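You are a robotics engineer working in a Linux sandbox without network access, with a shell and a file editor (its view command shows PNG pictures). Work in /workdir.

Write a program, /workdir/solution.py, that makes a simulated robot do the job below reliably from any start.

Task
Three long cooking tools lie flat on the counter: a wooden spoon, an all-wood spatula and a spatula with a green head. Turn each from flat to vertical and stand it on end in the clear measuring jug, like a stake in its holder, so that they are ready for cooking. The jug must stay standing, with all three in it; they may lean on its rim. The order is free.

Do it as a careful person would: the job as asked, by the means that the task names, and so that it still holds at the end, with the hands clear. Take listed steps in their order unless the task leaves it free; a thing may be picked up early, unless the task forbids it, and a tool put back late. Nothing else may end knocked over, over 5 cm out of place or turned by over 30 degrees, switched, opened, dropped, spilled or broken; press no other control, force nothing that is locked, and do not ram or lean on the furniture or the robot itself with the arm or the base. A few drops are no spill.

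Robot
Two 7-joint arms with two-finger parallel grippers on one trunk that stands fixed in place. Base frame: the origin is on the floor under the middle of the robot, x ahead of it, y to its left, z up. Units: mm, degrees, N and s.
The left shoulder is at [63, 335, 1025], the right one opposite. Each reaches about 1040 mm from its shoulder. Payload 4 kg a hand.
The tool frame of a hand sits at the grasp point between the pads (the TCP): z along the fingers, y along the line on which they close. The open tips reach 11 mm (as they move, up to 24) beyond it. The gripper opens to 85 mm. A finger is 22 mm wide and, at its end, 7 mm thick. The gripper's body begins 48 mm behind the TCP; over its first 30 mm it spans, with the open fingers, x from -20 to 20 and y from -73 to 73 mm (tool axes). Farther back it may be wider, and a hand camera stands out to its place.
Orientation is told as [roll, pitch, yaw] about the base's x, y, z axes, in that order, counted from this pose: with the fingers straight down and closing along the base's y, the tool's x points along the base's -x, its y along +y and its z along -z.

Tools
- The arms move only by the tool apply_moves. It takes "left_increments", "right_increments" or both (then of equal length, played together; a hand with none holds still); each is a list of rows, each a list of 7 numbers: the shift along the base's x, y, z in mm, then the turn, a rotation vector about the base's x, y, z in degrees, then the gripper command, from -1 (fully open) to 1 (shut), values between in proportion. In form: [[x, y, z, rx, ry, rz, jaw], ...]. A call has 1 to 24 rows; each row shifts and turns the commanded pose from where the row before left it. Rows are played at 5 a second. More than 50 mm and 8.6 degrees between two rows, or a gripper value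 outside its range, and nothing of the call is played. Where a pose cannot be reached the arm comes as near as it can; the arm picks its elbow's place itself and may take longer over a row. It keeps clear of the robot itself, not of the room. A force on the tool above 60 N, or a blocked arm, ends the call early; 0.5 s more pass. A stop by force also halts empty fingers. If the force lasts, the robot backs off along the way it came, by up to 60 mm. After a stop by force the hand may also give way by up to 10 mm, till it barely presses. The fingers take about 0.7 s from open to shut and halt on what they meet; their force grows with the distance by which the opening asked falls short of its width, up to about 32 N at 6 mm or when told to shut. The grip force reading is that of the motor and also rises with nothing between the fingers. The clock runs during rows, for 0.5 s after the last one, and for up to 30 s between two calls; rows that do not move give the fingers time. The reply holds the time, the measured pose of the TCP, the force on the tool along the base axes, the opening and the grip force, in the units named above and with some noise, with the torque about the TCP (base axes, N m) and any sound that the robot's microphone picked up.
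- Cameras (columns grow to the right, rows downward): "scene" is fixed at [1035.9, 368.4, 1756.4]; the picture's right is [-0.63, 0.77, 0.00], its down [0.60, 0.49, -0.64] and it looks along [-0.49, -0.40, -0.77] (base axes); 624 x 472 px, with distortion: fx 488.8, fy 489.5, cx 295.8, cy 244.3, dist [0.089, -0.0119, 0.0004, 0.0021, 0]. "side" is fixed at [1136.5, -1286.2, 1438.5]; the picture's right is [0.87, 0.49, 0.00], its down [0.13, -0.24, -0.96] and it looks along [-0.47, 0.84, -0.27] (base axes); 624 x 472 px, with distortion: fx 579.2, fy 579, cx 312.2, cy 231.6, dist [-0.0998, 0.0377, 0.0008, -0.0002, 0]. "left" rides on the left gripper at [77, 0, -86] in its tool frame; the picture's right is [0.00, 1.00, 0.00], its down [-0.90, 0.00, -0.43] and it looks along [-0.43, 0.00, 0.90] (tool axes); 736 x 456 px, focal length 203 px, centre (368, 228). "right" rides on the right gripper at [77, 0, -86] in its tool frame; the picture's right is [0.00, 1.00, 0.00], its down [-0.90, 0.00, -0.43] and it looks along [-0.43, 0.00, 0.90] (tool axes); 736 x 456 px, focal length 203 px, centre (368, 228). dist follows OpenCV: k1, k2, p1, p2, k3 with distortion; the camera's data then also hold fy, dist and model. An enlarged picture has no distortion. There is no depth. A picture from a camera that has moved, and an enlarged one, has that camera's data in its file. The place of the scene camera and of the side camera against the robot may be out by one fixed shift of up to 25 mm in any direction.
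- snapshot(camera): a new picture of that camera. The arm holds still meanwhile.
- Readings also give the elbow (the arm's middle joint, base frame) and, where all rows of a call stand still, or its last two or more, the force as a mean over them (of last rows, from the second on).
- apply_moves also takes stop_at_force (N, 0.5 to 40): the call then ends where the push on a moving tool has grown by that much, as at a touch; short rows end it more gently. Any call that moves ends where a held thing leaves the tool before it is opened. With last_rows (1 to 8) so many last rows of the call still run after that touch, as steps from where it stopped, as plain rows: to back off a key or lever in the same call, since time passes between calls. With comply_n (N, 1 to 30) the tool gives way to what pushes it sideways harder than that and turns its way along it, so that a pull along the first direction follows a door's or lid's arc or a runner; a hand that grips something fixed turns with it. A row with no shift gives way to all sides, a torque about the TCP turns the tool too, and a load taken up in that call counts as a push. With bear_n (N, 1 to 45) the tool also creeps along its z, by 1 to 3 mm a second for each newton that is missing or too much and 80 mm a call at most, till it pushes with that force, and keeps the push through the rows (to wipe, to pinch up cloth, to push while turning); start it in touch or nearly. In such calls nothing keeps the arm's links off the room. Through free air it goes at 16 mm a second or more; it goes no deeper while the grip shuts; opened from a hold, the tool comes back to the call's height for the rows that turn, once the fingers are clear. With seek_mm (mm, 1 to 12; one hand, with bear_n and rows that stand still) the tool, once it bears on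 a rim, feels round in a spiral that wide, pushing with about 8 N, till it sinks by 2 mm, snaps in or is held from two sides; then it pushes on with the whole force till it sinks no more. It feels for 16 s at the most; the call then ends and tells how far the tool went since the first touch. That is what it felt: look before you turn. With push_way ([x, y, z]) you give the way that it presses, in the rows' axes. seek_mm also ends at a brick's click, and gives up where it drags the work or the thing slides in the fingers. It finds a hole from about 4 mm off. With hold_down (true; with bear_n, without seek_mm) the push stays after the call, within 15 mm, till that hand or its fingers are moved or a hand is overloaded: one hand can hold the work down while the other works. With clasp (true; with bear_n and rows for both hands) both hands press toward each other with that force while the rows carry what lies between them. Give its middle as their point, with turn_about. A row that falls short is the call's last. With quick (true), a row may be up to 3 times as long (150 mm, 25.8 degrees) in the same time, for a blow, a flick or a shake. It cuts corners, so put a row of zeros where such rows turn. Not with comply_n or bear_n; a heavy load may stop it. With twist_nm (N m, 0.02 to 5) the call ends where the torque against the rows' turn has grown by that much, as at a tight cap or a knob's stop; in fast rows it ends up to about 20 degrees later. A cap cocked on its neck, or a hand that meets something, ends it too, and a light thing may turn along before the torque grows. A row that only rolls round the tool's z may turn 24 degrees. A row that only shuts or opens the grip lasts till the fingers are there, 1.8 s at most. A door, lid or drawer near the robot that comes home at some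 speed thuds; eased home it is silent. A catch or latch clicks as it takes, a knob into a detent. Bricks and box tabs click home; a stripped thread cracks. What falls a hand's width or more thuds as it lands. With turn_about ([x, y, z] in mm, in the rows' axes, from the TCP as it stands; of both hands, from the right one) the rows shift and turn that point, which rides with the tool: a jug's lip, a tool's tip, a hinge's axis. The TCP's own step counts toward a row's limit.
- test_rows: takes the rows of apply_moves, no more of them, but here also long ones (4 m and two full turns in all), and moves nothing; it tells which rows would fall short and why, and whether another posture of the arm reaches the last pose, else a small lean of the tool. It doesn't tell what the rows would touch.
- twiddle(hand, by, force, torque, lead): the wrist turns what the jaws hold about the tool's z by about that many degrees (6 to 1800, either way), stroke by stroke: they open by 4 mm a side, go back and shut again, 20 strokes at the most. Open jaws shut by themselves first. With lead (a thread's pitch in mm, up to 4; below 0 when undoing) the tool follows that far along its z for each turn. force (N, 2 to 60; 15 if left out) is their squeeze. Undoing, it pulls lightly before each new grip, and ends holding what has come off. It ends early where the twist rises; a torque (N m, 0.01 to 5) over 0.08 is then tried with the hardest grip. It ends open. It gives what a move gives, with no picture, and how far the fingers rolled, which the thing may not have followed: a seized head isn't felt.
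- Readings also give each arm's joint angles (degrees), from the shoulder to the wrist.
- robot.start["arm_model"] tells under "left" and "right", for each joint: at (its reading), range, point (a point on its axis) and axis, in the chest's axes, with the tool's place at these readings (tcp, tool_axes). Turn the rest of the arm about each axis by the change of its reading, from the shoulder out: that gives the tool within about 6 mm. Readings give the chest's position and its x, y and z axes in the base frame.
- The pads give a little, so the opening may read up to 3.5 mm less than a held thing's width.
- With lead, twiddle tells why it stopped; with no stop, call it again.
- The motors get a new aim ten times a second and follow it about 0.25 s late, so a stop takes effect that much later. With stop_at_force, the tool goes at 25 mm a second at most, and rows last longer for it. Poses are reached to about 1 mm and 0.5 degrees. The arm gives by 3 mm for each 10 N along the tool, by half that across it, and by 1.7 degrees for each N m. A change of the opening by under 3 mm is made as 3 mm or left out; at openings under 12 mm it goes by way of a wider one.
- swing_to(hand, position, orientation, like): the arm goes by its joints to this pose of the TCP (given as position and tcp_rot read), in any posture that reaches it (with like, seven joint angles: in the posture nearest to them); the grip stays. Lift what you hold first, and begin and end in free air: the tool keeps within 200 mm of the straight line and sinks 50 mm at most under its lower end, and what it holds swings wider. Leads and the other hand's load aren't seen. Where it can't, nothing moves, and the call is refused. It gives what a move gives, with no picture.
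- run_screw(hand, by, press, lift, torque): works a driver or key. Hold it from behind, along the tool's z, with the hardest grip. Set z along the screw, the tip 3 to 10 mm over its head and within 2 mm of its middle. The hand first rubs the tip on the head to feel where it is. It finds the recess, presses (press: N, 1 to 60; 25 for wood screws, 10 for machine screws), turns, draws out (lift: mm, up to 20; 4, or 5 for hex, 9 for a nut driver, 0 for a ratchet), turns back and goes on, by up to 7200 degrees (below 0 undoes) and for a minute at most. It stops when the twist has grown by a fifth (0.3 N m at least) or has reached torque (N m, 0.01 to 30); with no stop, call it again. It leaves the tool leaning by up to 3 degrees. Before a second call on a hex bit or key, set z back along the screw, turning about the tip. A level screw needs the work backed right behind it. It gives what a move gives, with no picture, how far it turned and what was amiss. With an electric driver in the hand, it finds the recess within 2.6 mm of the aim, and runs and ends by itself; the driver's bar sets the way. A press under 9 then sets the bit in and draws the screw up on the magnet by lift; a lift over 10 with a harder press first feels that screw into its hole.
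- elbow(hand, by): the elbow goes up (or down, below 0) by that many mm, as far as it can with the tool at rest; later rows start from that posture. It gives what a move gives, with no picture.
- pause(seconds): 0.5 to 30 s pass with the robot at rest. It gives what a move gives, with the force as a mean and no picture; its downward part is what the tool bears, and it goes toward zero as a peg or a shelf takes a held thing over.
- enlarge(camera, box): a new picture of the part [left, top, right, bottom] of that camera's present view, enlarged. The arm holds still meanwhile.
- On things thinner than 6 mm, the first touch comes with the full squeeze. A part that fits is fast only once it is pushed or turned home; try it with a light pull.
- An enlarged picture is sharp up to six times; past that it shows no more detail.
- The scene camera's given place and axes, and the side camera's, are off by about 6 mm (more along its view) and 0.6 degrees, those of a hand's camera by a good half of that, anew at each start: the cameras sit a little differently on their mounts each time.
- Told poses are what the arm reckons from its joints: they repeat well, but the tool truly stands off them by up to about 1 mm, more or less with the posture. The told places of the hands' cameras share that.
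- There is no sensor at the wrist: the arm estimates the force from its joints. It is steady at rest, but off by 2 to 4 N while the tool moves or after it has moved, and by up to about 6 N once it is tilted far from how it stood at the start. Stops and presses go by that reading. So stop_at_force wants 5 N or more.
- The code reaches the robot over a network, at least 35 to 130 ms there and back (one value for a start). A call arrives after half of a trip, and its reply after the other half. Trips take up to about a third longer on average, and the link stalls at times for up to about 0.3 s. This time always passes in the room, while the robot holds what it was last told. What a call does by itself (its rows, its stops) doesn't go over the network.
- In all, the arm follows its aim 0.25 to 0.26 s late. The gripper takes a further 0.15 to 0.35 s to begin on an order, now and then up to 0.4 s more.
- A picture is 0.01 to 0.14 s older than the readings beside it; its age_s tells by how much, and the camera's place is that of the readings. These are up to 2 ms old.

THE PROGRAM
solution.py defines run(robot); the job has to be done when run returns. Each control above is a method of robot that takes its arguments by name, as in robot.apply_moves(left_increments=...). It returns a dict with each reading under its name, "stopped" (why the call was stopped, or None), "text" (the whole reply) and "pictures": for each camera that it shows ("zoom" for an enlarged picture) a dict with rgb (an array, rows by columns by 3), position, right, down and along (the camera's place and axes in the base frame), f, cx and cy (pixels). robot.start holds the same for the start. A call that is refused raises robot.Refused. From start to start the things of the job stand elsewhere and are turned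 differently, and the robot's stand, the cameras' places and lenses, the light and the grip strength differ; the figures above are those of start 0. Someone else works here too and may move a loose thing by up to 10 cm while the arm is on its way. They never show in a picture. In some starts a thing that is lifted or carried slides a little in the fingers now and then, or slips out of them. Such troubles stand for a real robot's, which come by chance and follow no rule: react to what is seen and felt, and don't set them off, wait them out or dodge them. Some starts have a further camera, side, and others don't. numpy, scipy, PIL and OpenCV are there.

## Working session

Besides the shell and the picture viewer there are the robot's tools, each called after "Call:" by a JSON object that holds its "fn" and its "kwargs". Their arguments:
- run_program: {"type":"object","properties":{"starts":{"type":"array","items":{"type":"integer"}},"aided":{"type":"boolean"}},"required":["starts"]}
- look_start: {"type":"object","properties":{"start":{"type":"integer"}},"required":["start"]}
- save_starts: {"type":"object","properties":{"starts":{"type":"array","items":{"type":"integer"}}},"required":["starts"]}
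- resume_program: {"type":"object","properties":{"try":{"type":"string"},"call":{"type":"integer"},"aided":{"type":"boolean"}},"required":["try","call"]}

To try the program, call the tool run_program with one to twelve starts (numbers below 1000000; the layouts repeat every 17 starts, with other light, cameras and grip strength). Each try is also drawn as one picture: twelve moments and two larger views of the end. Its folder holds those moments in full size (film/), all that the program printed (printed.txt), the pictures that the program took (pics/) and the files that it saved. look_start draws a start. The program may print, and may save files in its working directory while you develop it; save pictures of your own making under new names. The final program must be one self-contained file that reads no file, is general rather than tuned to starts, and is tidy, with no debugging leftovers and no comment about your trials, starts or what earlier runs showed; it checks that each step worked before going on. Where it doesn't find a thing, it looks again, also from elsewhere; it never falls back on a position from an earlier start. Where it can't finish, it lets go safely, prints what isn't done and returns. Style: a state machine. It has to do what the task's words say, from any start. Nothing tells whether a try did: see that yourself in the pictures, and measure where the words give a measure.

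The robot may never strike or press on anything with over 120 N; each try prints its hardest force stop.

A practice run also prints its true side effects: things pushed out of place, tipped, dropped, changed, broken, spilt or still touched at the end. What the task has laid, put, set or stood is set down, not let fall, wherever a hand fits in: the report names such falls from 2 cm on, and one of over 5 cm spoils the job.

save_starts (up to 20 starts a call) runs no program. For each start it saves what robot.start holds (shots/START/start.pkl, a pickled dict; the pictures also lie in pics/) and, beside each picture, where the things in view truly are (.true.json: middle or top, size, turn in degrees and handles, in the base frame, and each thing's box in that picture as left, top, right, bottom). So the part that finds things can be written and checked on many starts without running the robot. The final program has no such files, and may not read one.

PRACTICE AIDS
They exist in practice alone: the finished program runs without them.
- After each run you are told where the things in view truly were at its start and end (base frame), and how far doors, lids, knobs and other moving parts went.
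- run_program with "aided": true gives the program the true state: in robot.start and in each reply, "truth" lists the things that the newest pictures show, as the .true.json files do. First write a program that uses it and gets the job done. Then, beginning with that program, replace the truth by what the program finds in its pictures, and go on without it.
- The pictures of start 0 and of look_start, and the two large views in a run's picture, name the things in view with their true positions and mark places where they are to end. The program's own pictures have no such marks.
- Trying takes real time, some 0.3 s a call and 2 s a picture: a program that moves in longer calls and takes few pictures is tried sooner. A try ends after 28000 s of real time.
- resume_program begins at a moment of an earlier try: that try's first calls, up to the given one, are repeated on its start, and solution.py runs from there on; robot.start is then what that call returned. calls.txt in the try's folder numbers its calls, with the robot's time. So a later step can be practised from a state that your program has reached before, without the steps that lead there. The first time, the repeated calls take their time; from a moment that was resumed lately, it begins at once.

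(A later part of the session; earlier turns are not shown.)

View /tmp/s.png

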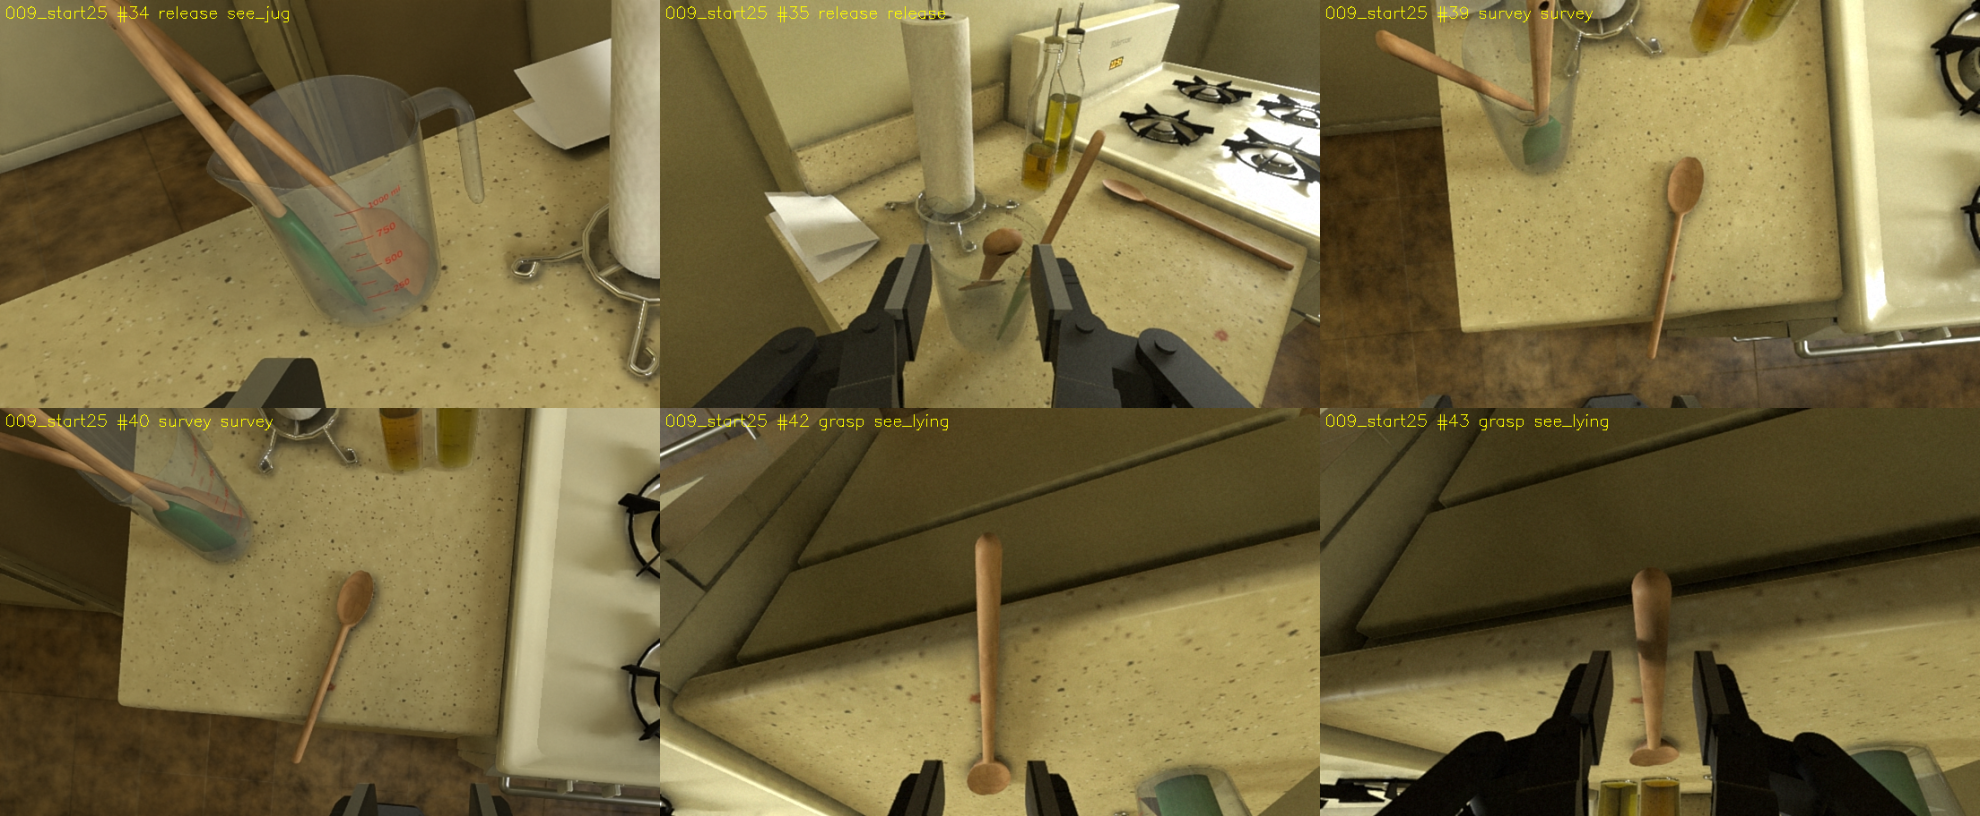

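```bash
cd /workdir; ls; ls runs | tail -40; wc -l src/*.py *.py; cat build.sh; cat src/a_geometry.py src/c_vision.py
```

```text
__pycache__
build.sh
dev.py
exp1.py
exp2.py
exp3.py
explib.py
kin.py
logs.py
mock.py
pics
runs
sheet.py
shots
solution.py
src
start0
summ.py
t1.py
t2.py
t3.py
t4.py
x_log.py
x_probe.py
x_truth.py
002_start0
003_start10
004_start15
004_start6
004_start7
004_start9
005_start10
005_start12
005_start6
005_start7
006_start0
007_start0
007_start1
007_start12
007_start15
007_start2
007_start6
007_start7
007_start9
008_start1
008_start12
008_start15
008_start2
008_start7
008_start9
009_start18
009_start19
009_start20
009_start21
009_start22
009_start25
009_start26
009_start28
009_start30
009_start31
009_start32
009_start33
   179 src/a_geometry.py
   107 src/b_arms.py
    18 src/c_vision.py
   288 src/d_planning.py
   106 src/e_body.py
   279 src/f_machine.py
    15 dev.py
    91 exp1.py
    31 exp2.py
    17 exp3.py
    46 explib.py
    34 kin.py
    17 logs.py
    75 mock.py
     9 sheet.py
  1059 solution.py
    17 summ.py
    13 t1.py
    19 t2.py
    25 t3.py
    29 t4.py
    46 x_log.py
    26 x_probe.py
    36 x_truth.py
  2582 total
#!/bin/bash
cd /workdir
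case "$1" in
 truth) cat src/*.py x_truth.py x_log.py > solution.py;;
 log) cat src/*.py x_log.py > solution.py;;
 *) cat src/*.py > solution.py;;
esac
python -m py_compile solution.py && wc -l solution.py
"""Stand three cooking tools on end in a clear measuring jug.

Each tool is taken by the end of its handle, turned head down, lowered to the floor of the jug
and leant on the rim. One hand works while the camera of the other watches. Lengths are in mm,
angles in degrees, and a pose is a 4 x 4 matrix in the base frame.
"""
import itertools
import warnings
from dataclasses import dataclass

import cv2
import numpy as np
from scipy.spatial.distance import cdist
from scipy.spatial.transform import Rotation


class Setback(Exception):
    """A step did not work out; the state machine recovers and looks afresh."""


# ------------------------------------------------------------------------------------ geometry

UP = np.array([0.0, 0.0, 1.0])
FINGERS_DOWN = np.diag([-1.0, 1.0, -1.0])


def heading(azimuth):
    a = np.radians(azimuth)
    return np.stack([np.cos(a), np.sin(a), np.zeros_like(a)], axis=-1)


def azimuth_of(v):
    return np.degrees(np.arctan2(v[..., 1], v[..., 0]))


def wrap(angle):
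    return (angle + 180.0) % 360.0 - 180.0


def length(v):
    return np.linalg.norm(v, axis=-1)


def unit(v):
    return v / (length(v)[..., None] + 1e-9)


def turn(rotvec):
    return Rotation.from_rotvec(rotvec, degrees=True).as_matrix()


def turn_between(a, b):
    """The rotation vector that turns pose a into pose b."""
    relative = b[..., :3, :3] @ np.swapaxes(a[..., :3, :3], -1, -2)
    return Rotation.from_matrix(relative).as_rotvec(degrees=True)


def pose_of(axes, origin):
    origin = np.asarray(origin, float)
    pose = np.zeros(np.broadcast_shapes(axes.shape[:-2], origin.shape[:-1]) + (4, 4))
    pose[..., :3, :3], pose[..., :3, 3], pose[..., 3, 3] = axes, origin, 1.0
    return pose


def axes_from(x, z):
    x, z = np.broadcast_arrays(x, z)
    return np.stack([x, np.cross(z, x), z], axis=-1)


def place(pose):
    return pose[..., :3, 3]


def shifted(pose, by):
    return pose_of(pose[..., :3, :3], place(pose) + by)


def carry_points(pose, points):
    return points @ np.swapaxes(pose[..., :3, :3], -1, -2) + place(pose)[..., None, :]


def grid(*values):
    return np.array(list(itertools.product(*values)), float)


def spheres_at(pose, spheres):
    """Spheres (rows of x, y, z, radius) that are fixed to a pose, in the base frame."""
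    centres = carry_points(pose, spheres[:, :3])
    return np.concatenate([centres, np.broadcast_to(spheres[:, 3:], centres.shape[:-1] + (1,))], -1)


def gap_between(spheres, others):
    """For each sphere, how far it stays from the nearest of the others."""
    flat = spheres.reshape(-1, 4)
    gap = (cdist(flat[:, :3], others[:, :3]) - others[:, 3]).min(axis=1, initial=1e3) - flat[:, 3]
    return gap.reshape(spheres.shape[:-1])


# -------------------------------------------------------------------------------------- things

COUNTER = 915.0            # nominal worktop height; the fingers feel for it at each pick
HANDLE_HEIGHT = 6.0        # of the axis of a lying tool over the worktop
JUG_FLOOR, JUG_RIM = COUNTER + 4.0, COUNTER + 145.0
JUG_BASE_RADIUS, JUG_RIM_RADIUS, JUG_WALL = 52.0, 60.0, 2.0


@dataclass(frozen=True)
class Tool:
    """A tool's frame sits at the tip of its head: x up the handle, y across the head."""
    name: str
    outline: tuple         # rows of: distance from the tip, half width, half thickness
    green_to: float        # the head is green up to this distance from the tip
    flat_end: bool         # it stands on an edge, so it can lean only towards a face
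    holds: tuple           # where to take the handle, best first
    neck: float            # where to take it for passing it to the other hand

    @property
    def size(self):
        return self.outline[-1][0]

    @property
    def ends(self):
        return np.array([(0, 0, 0), (self.size, 0, 0)], float)

    def section(self, s):
        at, width, thickness = np.array(self.outline).T
        return np.interp(s, at, width), np.interp(s, at, thickness)

    @property
    def spheres(self):
        s = np.linspace(6, self.size - 6, 17)
        width, thickness = self.section(s)
        radius = np.maximum(thickness, np.minimum(width, 9) * 0.8)
        return np.array([(x, y, 0, r) for x, w, r in zip(s, width, radius)
                         for y in (np.linspace(r - w, w - r, 4) if w > 10 else [0])])


TOOLS = (
    Tool("green spatula", ((0, 16, 2), (8, 26, 2.5), (80, 27, 5), (106, 12, 6), (108, 9, 5.5),
                           (259, 9, 5.5), (266, 4, 3)), 107, True, (232, 215), 125),
    Tool("wooden spatula", ((0, 20, 1.5), (8, 27, 1.5), (50, 27, 3), (74, 6, 5.5), (258, 6, 5.5),
                            (280, 9, 5.5), (292, 8, 5), (297, 3, 3)), 0, True, (243, 220), 110),
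    Tool("wooden spoon", ((0, 6, 2), (8, 14, 5), (20, 21, 7), (40, 24, 8), (60, 20, 7), (75, 11, 6),
                          (82, 6, 6), (293, 6, 6), (299, 3, 3)), 0, False, (250, 222), 112),
)


@dataclass
class Jug:
    centre: np.ndarray     # of its floor
    handle: float          # azimuth of its handle; the spout is opposite

    @property
    def spheres(self):
        """The handle and the spout, which stand out from the round body."""
        parts = [(out, 0, up, 16) for out, up in ((72, 118), (92, 112), (94, 88), (94, 64), (94, 42))]
        parts.append((-58, 0, 130, 16))
        return spheres_at(pose_of(turn(UP * self.handle), self.centre), np.array(parts, float))

    def box(self, height):
        """Points round the jug and what stands in it up to this height."""
        return self.centre + np.vstack([95 * heading(np.arange(0, 360, 45)) + UP * z for z in (0, height)])


def lying(tip, azimuth):
    """The pose of a flat tool whose handle points along this azimuth."""
    return pose_of(axes_from(heading(azimuth), -UP), tip)


def standing(foot, facing, lean):
    """The pose of a tool on end, a face towards an azimuth, tipped over by a rotation vector."""
    return pose_of(turn(lean) @ axes_from(UP, heading(facing)), foot)


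def squared(grip):
    """A tool's pose in the hand once the pads have centred it and lined it up."""
    along = unit(grip[:3, 0] * (1, 0, 1))
    across = np.sign(grip[1, 1]) * np.array([0.0, 1.0, 0.0])
    return pose_of(axes_from(along, np.cross(along, across)), place(grip) * (1, 0, 1))


# -------------------------------------------------------------------------------------- vision

def camera_pose(picture):
    return pose_of(np.column_stack([picture[axis] for axis in ("right", "down", "along")]), picture["position"])


def project(picture, pose, points):
    """The pixels at which a camera with this picture's lens, at this pose, sees points."""
    x, y, z = np.moveaxis((points - place(pose)) @ pose[:3, :3], -1, 0)
    x, y = x / np.maximum(z, 1), y / np.maximum(z, 1)
    if picture.get("dist") is not None:
        k1, k2, p1, p2, k3 = picture["dist"]
        r2 = np.minimum(x * x + y * y, 1.5)
        bulge = 1 + r2 * (k1 + r2 * (k2 + r2 * k3))
        x, y = x * bulge + 2 * p1 * x * y + p2 * (r2 + 2 * x * x), y * bulge + p1 * (r2 + 2 * y * y) + 2 * p2 * x * y
    return np.stack([picture["f"] * x + picture["cx"], picture.get("fy", picture["f"]) * y + picture["cy"]], axis=-1)
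```

```bash
cd /workdir; cat src/b_arms.py src/e_body.py
```

```text
# ---------------------------------------------------------------------------------------- arms

SIDES = ("left", "right")
OTHER = {"left": "right", "right": "left"}
JAW_OPEN = 85.0
FINGER_REACH, FINGER_HALF_WIDTH = 24.0, 11.0
FINGER_SPHERES = 6
LENS = np.array([77.0, 0.0, -86.0])
HEAD_POST = np.array([(0, 0, z, 60 if z < 1450 else 110) for z in range(800, 1600, 60)], float)


def hand_spheres(opening):
    """The hand in its own frame, the spheres of the fingers first."""
    half = opening / 2
    paired = [(0, half + 3, 14, 10), (0, half + 6, -4, 12), (0, half + 14, -25, 15),
              (0, 35 + 0.6 * half, -47, 17), (0, 52 + 0.25 * half, -68, 17), (0, 20, -68, 23),
              (81, 8, -98, 22), (57, 25, -152, 26)]
    single = [(-42, 0, -101, 27), (52, 0, -112, 14), (0, 0, -112, 42), (0, 0, -150, 42),
              (0, 0, -190, 43), (0, 0, -230, 44), (0, 0, -270, 48)]
    return np.array([(x, s * y, z, r) for x, y, z, r in paired for s in (1, -1)] + single, float)


class Arm:
    """The kinematics of one arm. Postures are rows of seven joint angles."""

    def __init__(self, start, side):
        model = start["arm_model"][side]
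        chest, chest_axes = np.array(start["chest position"]), np.array(start["chest axes"])
        self.at, self.limits = np.array(model["at"]), np.array(model["range"])
        self.points = np.array(model["point"]) @ chest_axes + chest
        self.axes = unit(np.array(model["axis"]) @ chest_axes)
        self.cross = np.array([np.cross(np.eye(3), axis) for axis in self.axes])
        tool_axes = Rotation.from_matrix((np.array(model["tool_axes"]) @ chest_axes).T).as_matrix()
        self.tcp = pose_of(tool_axes, np.array(model["tcp"]) @ chest_axes + chest)
        self.shoulder = np.append(self.points[0, :2], self.points[1, 2])
        self.upper, self.fore, self.hand = length(np.diff(
            [self.shoulder, self.points[3], self.points[5], place(self.tcp)], axis=0))
        self.sense = np.sign(self.axes[0, 2])

    def forward(self, postures):
        """The hand's pose, and the point and the axis of each joint."""
        change = np.radians(postures - self.at)[:, :, None, None]
        turns = np.eye(3) + np.sin(change) * self.cross + (1 - np.cos(change)) * (self.cross @ self.cross)
        points, axes = np.empty((2, len(postures), 7, 3))
        rotation, shift = np.eye(3), np.zeros(3)
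        for j in range(7):
            points[:, j], axes[:, j] = rotation @ self.points[j] + shift, rotation @ self.axes[j]
            rotation = rotation @ turns[:, j]
            shift = points[:, j] - rotation @ self.points[j]
        return pose_of(rotation, shift) @ self.tcp, points, axes

    def settle(self, postures, goals, rounds=5):
        """Move postures to the goal poses by the least joint motion; tell which got there."""
        for _ in range(rounds):
            now, points, axes = self.forward(postures)
            error = np.hstack([(place(goals) - place(now)) / 300, np.radians(turn_between(now, goals))])
            columns = np.concatenate([np.cross(axes, place(now)[:, None] - points) / 300, axes], axis=2)
            normal = np.swapaxes(columns, 1, 2) @ columns + 3e-4 * np.eye(6)
            step = (columns @ np.linalg.solve(normal, error[..., None]))[..., 0]
            postures = postures + np.degrees(step / np.maximum(1, np.abs(step).max(1, keepdims=True) / 0.4))
        return postures, length(error) < 0.005

    def strain(self, postures):
        """How awkward postures are; infinite where a joint is all but at its end."""
        room = np.minimum(postures - self.limits[:, 0], self.limits[:, 1] - postures)
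        cost = ((np.maximum(0, 1 - room / (60, 30, 60, 30, 30, 22, 25))) ** 2).sum(axis=-1) * 3
        cost += (postures[..., 2] / 70) ** 2 + (postures[..., 4] / 170) ** 2
        cost += np.maximum(0, 1 - np.abs(postures[..., 5]) / 20)
        return np.where((room > (5, 5, 5, 10, 6, 5, 6)).all(axis=-1), cost, np.inf)

    def postures_for(self, goals):
        """Elbow-up postures for each goal, with their strain: five elbow places, two wrist sides."""
        twists = np.radians([0, 25, -25, 50, -50])
        goals = np.repeat(goals, len(twists), axis=0)
        twist = np.resize(twists, len(goals))
        wrist = place(goals) - self.hand * goals[:, :3, 2] - self.shoulder
        bend = np.arccos(np.clip((length(wrist) ** 2 - self.upper ** 2 - self.fore ** 2)
                                 / (2 * self.upper * self.fore), -1, 1))
        ahead, aside = self.fore * np.sin(bend) * (np.cos(twist), np.sin(twist))
        out = np.sqrt(np.maximum(length(wrist[:, :2]) ** 2 - aside ** 2, 1))
        swing = np.arctan2(wrist[:, 1], wrist[:, 0]) - np.arctan2(aside, out)
        stoop = np.arctan2(out, wrist[:, 2]) - np.arctan2(ahead, self.upper + self.fore * np.cos(bend))
        postures = np.zeros((len(goals), 7))
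        postures[:, :4] = np.degrees([self.sense * swing, stoop, -self.sense * twist, bend]).T
        straight, _, axes = self.forward(postures)
        basis = axes_from(np.cross(axes[:, 5], axes[:, 4]), axes[:, 4])
        rest = np.swapaxes(basis, 1, 2) @ turn(turn_between(straight, goals)) @ basis
        postures[:, 4:] = Rotation.from_matrix(rest).as_euler("ZYZ", degrees=True)
        postures[:, 6] *= np.sign((axes[:, 6] * axes[:, 4]).sum(axis=1))
        flipped = postures * (1, 1, 1, 1, 1, -1, 1) + (0, 0, 0, 0, 180, 0, 180)
        postures, reached = self.settle(np.stack([postures, flipped], axis=1).reshape(-1, 7),
                                        np.repeat(goals, 2, axis=0))
        postures = wrap(postures).reshape(-1, 2 * len(twists), 7)
        return postures, np.where(reached.reshape(postures.shape[:2]), self.strain(postures), np.inf)

    def body(self, postures, opening, load=None):
        """Spheres that cover the hand, then the arm, then the load (spheres in the hand's frame)."""
        pose, points, _ = self.forward(postures)
        parts = [spheres_at(pose, hand_spheres(opening))]
        for a, b, radius in ((3, 5, 52.0), (1, 3, 58.0)):
            centres = np.linspace(points[:, a], points[:, b], 7, axis=1)[:, 1:]
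            parts.append(np.concatenate([centres, np.full(centres.shape[:2] + (1,), radius)], axis=2))
        if load is not None:
            parts.append(spheres_at(pose, load))
        return np.concatenate(parts, axis=1)


# ----------------------------------------------------------------------------------- the robot

class Body:
    """The robot and its latest readings. A move that is refused or cut short raises Setback."""

    def __init__(self, robot):
        self.robot, self.readings = robot, dict(robot.start)
        self.arms = {side: Arm(robot.start, side) for side in SIDES}
        self.asked = dict.fromkeys(SIDES, JAW_OPEN)
        self.mounts = {side: np.linalg.inv(self.pose(side)) @ camera_pose(robot.start["pictures"][side])
                       for side in SIDES}

    def pose(self, side):
        axes = Rotation.from_euler("xyz", self.readings[side + "_tcp_rot"], degrees=True).as_matrix()
        return pose_of(axes @ FINGERS_DOWN, self.readings[side + "_position"])

    def posture(self, side):
        return np.array(self.readings[side + "_joint angles"])

    def opening(self, side):
        return self.readings[side + "_gripper_width"]

    def holds(self, side):
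        return self.asked[side] == 0 and self.opening(side) > 4

    def spheres(self, side):
        return self.arms[side].body(self.posture(side)[None], self.opening(side))[0]

    def order(self, control, **arguments):
        try:
            reply = getattr(self.robot, control)(**arguments)
        except self.robot.Refused as refusal:
            raise Setback(f"{control} was refused: {refusal}") from refusal
        self.readings.update(reply)
        return reply

    def play(self, side, steps, feel=None):
        """Play rows; tell whether they ended at a touch, which is allowed only with feel (N)."""
        held, jaw = self.holds(side), 1 - 2 * self.asked[side] / JAW_OPEN
        rows = [[*map(float, step), jaw] for step in steps]
        for first in range(0, len(rows), 24):
            stopped = self.order("apply_moves", **{side + "_increments": rows[first:first + 24]},
                                 **({"stop_at_force": feel} if feel else {}))["stopped"]
            if held and not self.holds(side):
                raise Setback("the tool slipped out of the fingers")
            if stopped and not (feel and "as much as was asked" in stopped):
                raise Setback(stopped)
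            if stopped:
                return True
        return False

    def slide(self, side, goal, stride=25.0, feel=None):
        """Move the hand in a straight line, by stride a row; tell whether it stopped at a touch."""
        now = self.pose(side)
        change = np.append(place(goal) - place(now), turn_between(now, goal))
        count = int(max(length(change[:3]) / stride, length(change[3:]) / 5)) + 1
        touched = self.play(side, [change / count] * count, feel)
        if not touched and length(place(goal) - place(self.pose(side))) > 6:
            raise Setback("the hand fell short of its goal")
        return touched

    def move_by(self, side, shift, stride=25.0, feel=None):
        return self.slide(side, shifted(self.pose(side), shift), stride, feel)

    def set_jaws(self, side, opening):
        if opening != self.asked[side]:
            self.asked[side] = opening
            self.order("apply_moves", **{side + "_increments": [[0, 0, 0, 0, 0, 0, 1 - 2 * opening / JAW_OPEN]]})

    def swing(self, side, posture, halvings=3):
        """Swing the arm by its joints to a posture; in halves, where the robot will not do it in one."""
        held, pose = self.holds(side), self.arms[side].forward(posture[None])[0][0]
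        angles = Rotation.from_matrix(pose[:3, :3] @ FINGERS_DOWN).as_euler("xyz", degrees=True)
        try:
            stopped = self.order("swing_to", hand=side, position=place(pose).tolist(),
                                 orientation=angles.tolist(), like=posture.tolist())["stopped"]
        except Setback:
            if not halvings:
                raise
            self.swing(side, (self.posture(side) + posture) / 2, halvings - 1)
            return self.swing(side, posture, halvings - 1)
        if held and not self.holds(side):
            raise Setback("the tool slipped out of the fingers")
        if stopped or length(place(pose) - place(self.pose(side))) > 10:
            raise Setback(stopped or "the arm fell short of its goal")

    def follow(self, side, postures):
        """Go through postures in legs short enough for the arm to keep to their line."""
        for end in postures:
            legs = int(np.abs((end - self.posture(side)) * (1, 1, 1, 1, 1, 1.6, 0.8)).max() / 50) + 1
            for posture in np.linspace(self.posture(side), end, legs + 1)[1:]:
                self.swing(side, posture)

    def look(self, camera, at=None):
        """A view through a camera; that of a hand may be enlarged to hold the given points."""
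        if at is None:
            picture = self.order("snapshot", camera=camera)["pictures"][camera]
        else:
            whole = self.robot.start["pictures"][camera]
            pixels, size = project(whole, self.pose(camera) @ self.mounts[camera], at), whole["rgb"].shape[1::-1]
            low = np.clip(pixels.min(axis=0) - 8, 0, np.subtract(size, 80))
            box = np.append(low, np.clip(pixels.max(axis=0) + 8, low + 80, size))
            picture = self.order("enlarge", camera=camera, box=box.astype(int).tolist())["pictures"]["zoom"]
        return View(picture, np.vstack([self.spheres(side) for side in SIDES]))
```

```bash
cd /workdir; cat src/d_planning.py
```

```text
# ------------------------------------------------------------------------------------ planning

TILTS = (30, 20, 10, 0, -10, -20, -28)
PICK_OPENING = 40.0
HOVER = 90.0               # of the hand over its hold, before and after a pick
RISE = JUG_RIM - JUG_FLOOR + 25.0
TURN_COST = 5.0            # of first laying a tool round, in the measure of an arm's strain


class Room:
    """Where the things are, as last seen. Until they are seen, the whole worktop counts as taken."""

    def __init__(self):
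        self.jug, self.poses, self.stood, self.failed = None, {}, [], []
        self.front, self.back, self.stove = None, 570.0, 0.0

    def mark_out(self):
        """Trust the worktop to be free as far as the things reach that lie on it."""
        ends = np.vstack([carry_points(pose, tool.ends) for tool, pose in self.poses.items()])
        self.front, self.stove = ends[:, 0].min(), ends[:, 1].min() - 40
        self.back = max(ends[:, 0].max(), self.jug.centre[0] + JUG_RIM_RADIUS) + 25

    def tool_spheres(self, tools):
        return np.vstack([np.empty((0, 4))] + [spheres_at(self.poses[tool], tool.spheres) for tool in tools])

    def gaps(self, spheres, others):
        """How far spheres stay from the stores behind the tools, the hood, the jug and others."""
        x, y, z, radius = np.moveaxis(spheres, -1, 0)
        solid = np.minimum(outside(self.back - x, z - COUNTER - 345), outside(620 - x, COUNTER + 640 - z))
        if self.jug:
            beside = np.hypot(x - self.jug.centre[0], y - self.jug.centre[1]) - JUG_RIM_RADIUS
            solid = np.minimum(solid, outside(beside, z - JUG_RIM))
            others = np.vstack([self.jug.spheres, others])
        return np.minimum(solid - radius, gap_between(spheres, np.vstack([HEAD_POST, others])))

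    def height(self, spheres):
        """How far spheres stay over the tools that lie on the worktop and over the stove."""
        _, y, z, radius = np.moveaxis(spheres, -1, 0)
        return z - radius - COUNTER - np.where(y - radius < self.stove, 32, 16)

    def off_worktop(self, points):
        """How far points lie from the open middle of the worktop."""
        low = np.array([self.front + 130, self.stove + 110])
        high = np.maximum(low, (self.back - 120, self.jug.centre[1] - 140))
        return length(points[..., :2] - np.clip(points[..., :2], low, high))


@dataclass
class Job:
    """One pick and its goal: a place in the jug (from the middle of its floor) or on the worktop."""
    tool: Tool
    side: str
    grip: np.ndarray       # the tool's pose in the hand
    goal: np.ndarray
    cost: float
    into_jug: bool = True

    @property
    def load(self):
        return spheres_at(self.grip, self.tool.spheres)


def outside(a, b):
    """The distance from a corner of a solid, given those from its two faces; negative within."""
    return np.hypot(np.maximum(a, 0), np.maximum(b, 0)) + np.minimum(np.maximum(a, b), 0)


def tightness(gap, wanted):
    return np.maximum(0, 1 - gap / wanted) ** 2


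def grips_for(tilts, holds):
    """Poses of a flat tool in fingers that reach down to the worktop, and their tilt to its head."""
    tilt, hold = grid(tilts, holds).T
    axes, angle = turn(np.outer(tilt, (0, 1, 0))), np.radians(tilt)
    depth = FINGER_REACH + (FINGER_HALF_WIDTH * np.abs(np.sin(angle)) + 0.5 - HANDLE_HEIGHT) / np.cos(angle)
    return pose_of(axes, np.outer(depth, UP) - hold[:, None] * axes[:, :, 0]), tilt, hold


def slots_for(tool):
    """Poses, from the middle of the jug's floor, in which a tool stands near the wall and leans on the rim."""
    facing, way = grid(range(-90, 121, 15), (0, 180) if tool.flat_end else range(0, 360, 45)).T
    out, outward = 24.0 if tool.flat_end else 15.0, heading(facing + way)
    lean = np.degrees(np.arctan2(JUG_RIM_RADIUS - JUG_WALL - 7 - out, JUG_RIM - JUG_FLOOR))
    return standing(out * outward, facing, lean * np.cross(UP, outward))


def reach(room, arm, hands, rise, others, near=None):
    """Postures from which the hand can sink by rise into these poses, and what each costs."""
    postures, strain = arm.postures_for(hands)
    if near is not None:
        strain = strain + np.abs(postures - near).max(axis=-1) / 120
    best = np.arange(len(hands)), strain.argmin(axis=1)
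    high, reached = arm.settle(postures[best], shifted(hands, UP * rise))
    low = arm.body(postures[best], PICK_OPENING)
    gap = np.hstack([room.gaps(np.hstack([low, arm.body(high, PICK_OPENING)]), others),
                     room.height(low[:, FINGER_SPHERES:])]).min(axis=1)
    upward = np.maximum(hands[:, 2, 2], 0)
    cost = (strain[best] + arm.strain(high)) / 2 + 5 * tightness(gap, 30) + 15 * upward ** 2
    return high, np.where(reached & (gap > 2) & (upward < 0.4), cost, np.inf)


def picks(room, arm, tool, poses, tilts=TILTS):
    """The grips on the end of a handle, and what each costs for each of these lying poses."""
    grips, tilt, hold = grips_for(tilts, tool.holds)
    others = room.tool_spheres(set(room.poses) - {tool})
    _, cost = reach(room, arm, (poses[:, None] @ np.linalg.inv(grips)).reshape(-1, 4, 4), HOVER, others)
    across = np.maximum(0, -place(poses)[:, 1:2] * np.sign(arm.shoulder[1]))
    return grips, cost.reshape(len(poses), -1) + ((tilt - 20) / 30) ** 2 + (tool.holds[0] - hold) / 30 + across / 150


def sinking(tool, grips, goals):
    """Spheres round a tool at these goals and, with room to spare, round the hand that holds it."""
    hand = hand_spheres(PICK_OPENING) + (0, 0, 0, 10)
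    return np.concatenate([spheres_at(goals, tool.spheres), spheres_at(goals @ np.linalg.inv(grips), hand)], axis=1)


def crowding(fixed, moving):
    """For each set of fixed spheres, how much it hinders each set that comes straight down."""
    a, b = fixed.reshape(-1, 4), moving.reshape(-1, 4)
    gap = np.hypot(cdist(a[:, :2], b[:, :2]), np.maximum(b[:, 2] - a[:, 2:3], 0)) - a[:, 3:] - b[:, 3]
    return 5 * tightness(gap.reshape(fixed.shape[:2] + moving.shape[:2]).min(axis=(1, 3), initial=1e3), 14)


def slot_costs(room, arm, tool, grip):
    goals, stood = shifted(slots_for(tool), room.jug.centre), room.tool_spheres(room.stood)
    _, cost = reach(room, arm, goals @ np.linalg.inv(grip), RISE, stood)
    return cost + crowding(stood[None], sinking(tool, grip, goals))[0]


def ways_in(room, arms, tool, turned):
    """For each slot the cheapest job, for the tool as it lies or as it would lie once turned."""
    jobs = {}
    for side, arm in arms.items():
        if turned:
            grips = grips_for((20, 0), tool.holds[:1])[0]
            costs = TURN_COST + np.arange(2.0)
        else:
            grips, (costs,) = picks(room, arm, tool, room.poses[tool][None])
            for job in room.failed:
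                if (job.tool, job.side) == (tool, side):
                    costs += 0.5 + np.exp(-length(place(grips) - place(job.grip)) / 20)
        for g in [g for g in costs.argsort()[:8] if np.isfinite(costs[g])]:
            for n, (slot, cost) in enumerate(zip(slots_for(tool), costs[g] + slot_costs(room, arm, tool, grips[g]))):
                if cost < (jobs[n].cost if n in jobs else np.inf):
                    jobs[n] = Job(tool, side, grips[g], slot, cost)
    return jobs


def best_sequence(room, options):
    """The least cost of one job from each list in turn, with their crowding in the jug, and its first job."""
    total, placed = np.zeros(()), []
    for jobs in options:
        tool, goals = jobs[0].tool, shifted(np.array([job.goal for job in jobs]), room.jug.centre)
        moving = sinking(tool, np.array([job.grip for job in jobs]), goals)
        total = total[..., None] + [job.cost for job in jobs]
        for axis, fixed in enumerate(placed):
            total += np.expand_dims(crowding(fixed, moving), [n for n in range(len(placed)) if n != axis])
        placed.append(spheres_at(goals, tool.spheres))
    return total.min(), options[0][np.unravel_index(total.argmin(), total.shape)[0]]


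def next_job(room, arms, waiting):
    """The job that begins the cheapest way to get all waiting tools into the jug."""
    ways = {(tool, turned): ways_in(room, arms, tool, turned) for tool in waiting for turned in (False, True)}
    either = {tool: list({**ways[tool, True], **{n: job for n, job in ways[tool, False].items()
                                                 if job.cost < TURN_COST + 1}}.values()) for tool in waiting}
    ranked = []
    for rank, (first, *rest) in enumerate(itertools.permutations(waiting)):
        for turned in (False, True):
            if ways[first, turned]:
                options = [list(ways[first, turned].values())] + [either[tool] for tool in rest if either[tool]]
                cost, job = best_sequence(room, options)
                ranked.append((cost + 0.25 * rank + 0.5 * turned, turned, job))
    for _, turned, job in sorted(ranked, key=lambda entry: entry[0]):
        job = way_round(room, arms, job.tool) if turned else job
        if job:
            return job
    raise Setback("no tool can be reached")


def way_round(room, arms, tool):
    """A job that lays a tool, taken by its neck, where the end of its handle is easy to take; or None."""
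    pose, others = room.poses[tool], room.tool_spheres(set(room.poses) - {tool})
    dx, dy, turned = grid((0, -50, -100), (-120, -60, 0, 60, 120), range(-135, 181, 45)).T
    azimuth = azimuth_of(pose[:3, 0]) + turned
    necks = place(pose) + tool.neck * pose[:3, 0] + np.column_stack([dx, dy, 0 * dx])
    goals = lying(necks - tool.neck * heading(azimuth), azimuth)
    spheres = spheres_at(goals, tool.spheres)
    free = ((room.gaps(spheres, others).min(axis=1) > 20) & (spheres[..., 1].min(axis=1) > room.stove + 25)
            & (spheres[..., 0].min(axis=1) > room.front - 30) & (room.off_worktop(necks) < 70))
    if not free.any():
        return None
    goals = goals[free]
    then = np.min([picks(room, arm, tool, goals, (20, 10))[1].min(axis=1) for arm in arms.values()], axis=0)
    then += (np.hypot(dx, dy) / 200 + np.abs(turned) / 180)[free]
    jobs = []
    for side, arm in arms.items():
        grips = grips_for(TILTS, (tool.neck, tool.neck + 35))[0]
        grips = np.concatenate([grips, turn_of_hand(grips)])
        for grip, posture, cost in zip(grips, *reach(room, arm, pose @ np.linalg.inv(grips), HOVER, others)):
            if np.isfinite(cost):
                costs = cost + then + reach(room, arm, goals @ np.linalg.inv(grip), HOVER, others, posture)[1]
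                jobs.append(Job(tool, side, grip, goals[costs.argmin()], costs.min(), into_jug=False))
    return min((job for job in jobs if np.isfinite(job.cost)), key=lambda job: job.cost, default=None)


def turn_of_hand(grips):
    """The same grips with the hand rolled half round, its camera on the side of the head."""
    return np.diag([-1.0, -1.0, 1.0, 1.0]) @ grips


def stage_for(room, arm, job, near):
    """A posture that hangs the tool beside the jug, over open worktop, turned as it is to go in."""
    ring = np.vstack([radius * heading(np.arange(0, 360, 20)) for radius in (150, 200)])
    poses = shifted(job.goal, room.jug.centre + ring + UP * RISE)
    stood = room.tool_spheres(room.stood)
    postures, cost = reach(room, arm, poses @ np.linalg.inv(job.grip), 0, stood, near)
    gap = room.gaps(spheres_at(poses, job.tool.spheres), stood).min(axis=1)
    cost += 5 * tightness(gap, 70) + room.off_worktop(place(poses)) / 40 + length(ring) / 200
    if np.isinf(cost.min()):
        raise Setback("no room beside the jug")
    return postures[cost.argmin()]


def looking(lens, azimuth, pitch):
    """The pose of a hand, camera on top, with its lens at this place and its fingers pitched down."""
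    ahead, angle = heading(azimuth), np.radians(pitch)[..., None]
    axes = axes_from(np.sin(angle) * ahead + np.cos(angle) * UP, np.cos(angle) * ahead - np.sin(angle) * UP)
    return pose_of(axes, lens - axes @ LENS)


def post_for(room, arm, posture, targets, facing, busy, screens):
    """A posture, clear of busy spheres, whose camera sees the targets past the screens and askew of facing."""
    azimuth, away, height, pitch, yaw = grid(range(-100, 101, 15), (290, 350, 420, 500), (1190, 1270, 1350),
                                             (5, 20, 35), (-25, 0, 25)).T
    lens = room.jug.centre * (1, 1, 0) - away[:, None] * heading(azimuth) + np.outer(height, UP)
    hands = looking(lens, azimuth + yaw, pitch)
    rays = targets - lens[:, None]
    x, y, z = np.moveaxis(rays @ hands[:, :3, :3], -1, 0)
    seen = ((x < 0.38 * z) & (x > -0.7 * z) & (np.abs(y) < 1.1 * z)).all(axis=1)
    hands, sight = hands[seen], lens[seen, None, None] + rays[seen, :, None] * np.linspace(0.1, 0.9, 9)[:, None]
    hidden = gap_between(np.concatenate([sight, np.zeros_like(sight[..., :1])], axis=-1), screens).min(axis=2) < 0
    postures, cost = reach(room, arm, hands, 0, room.tool_spheres(room.stood), posture)
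    gap = gap_between(arm.body(postures, JAW_OPEN), busy).min(axis=1)
    askew = 90 - np.abs(90 - np.abs(wrap(azimuth - facing)))
    cost += (((askew - 62) / 18) ** 2 + away / 150 + (yaw / 50) ** 2)[seen] + 12 * hidden.mean(axis=1)
    cost += np.where(gap > 15, 8 * tightness(gap, 90), np.inf)
    if np.isinf(cost.min(initial=np.inf)):
        raise Setback("no place to watch from")
    return postures[cost.argmin()]


def route(room, arm, start, goal, opening, others, load=None):
    """Postures from start to goal that keep clear of everything and keep a load low over the worktop."""
    blend = np.array([np.interp(np.linspace(0, 3, 37), range(4), knot) for knot in np.eye(4)]).T

    def judge(vias):
        knots = np.concatenate([np.tile(start, (len(vias), 1, 1)), vias, np.tile(goal, (len(vias), 1, 1))], axis=1)
        path = blend @ knots
        spheres = arm.body(path.reshape(-1, 7), opening, load).reshape(path.shape[:2] + (-1, 4))
        gap = np.minimum(room.gaps(spheres, others), room.height(spheres)).min(axis=2)
        stride = length(np.diff(path, axis=1) * (1.5, 1.5, 1, 1, 1, 1, 0.6)) / 100
        toll = 1 + 25 * tightness(gap, 50) + np.minimum(arm.strain(path), 8) / 4
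        if load is not None:
            middle = spheres[:, :, -len(load):, :3].mean(axis=2)
            toll += (middle[..., 2] - COUNTER) / 150 + room.off_worktop(middle) / 25
        shortfall = np.minimum(gap[0, [0, -1]].min() - 2, 15) - gap.min(axis=1)
        return (stride * toll[:, 1:]).sum(axis=1) + np.maximum(shortfall, 0), shortfall <= 0, gap.min(axis=1)

    straight = np.linspace(start, goal, 4)[1:3]
    if load is None and judge(straight[None])[2][0] > 45:
        return [goal]
    vias = np.array([arm.settle(straight, shifted(arm.forward(straight)[0], (back, 0, up)))[0]
                     for back, up in grid((0, -100), (0, 80, 160, 260))])
    chance = np.random.default_rng(0)
    for spread in np.geomspace(18, 2, 14):
        vias = np.clip(vias, arm.limits[:, 0] + 12, arm.limits[:, 1] - 12)
        cost, clear, _ = judge(vias)
        best = cost.argsort()[:6]
        found = [*vias[best[0]], goal] if clear[best[0]] else None
        parents = np.vstack([vias[best], vias[best].mean(axis=0)[None]])
        vias = np.vstack([parents, np.repeat(parents, 5, axis=0) + chance.normal(0, spread, (35, 2, 7))])
    if found is None:
        raise Setback("no free way for the arm")
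    return found
```

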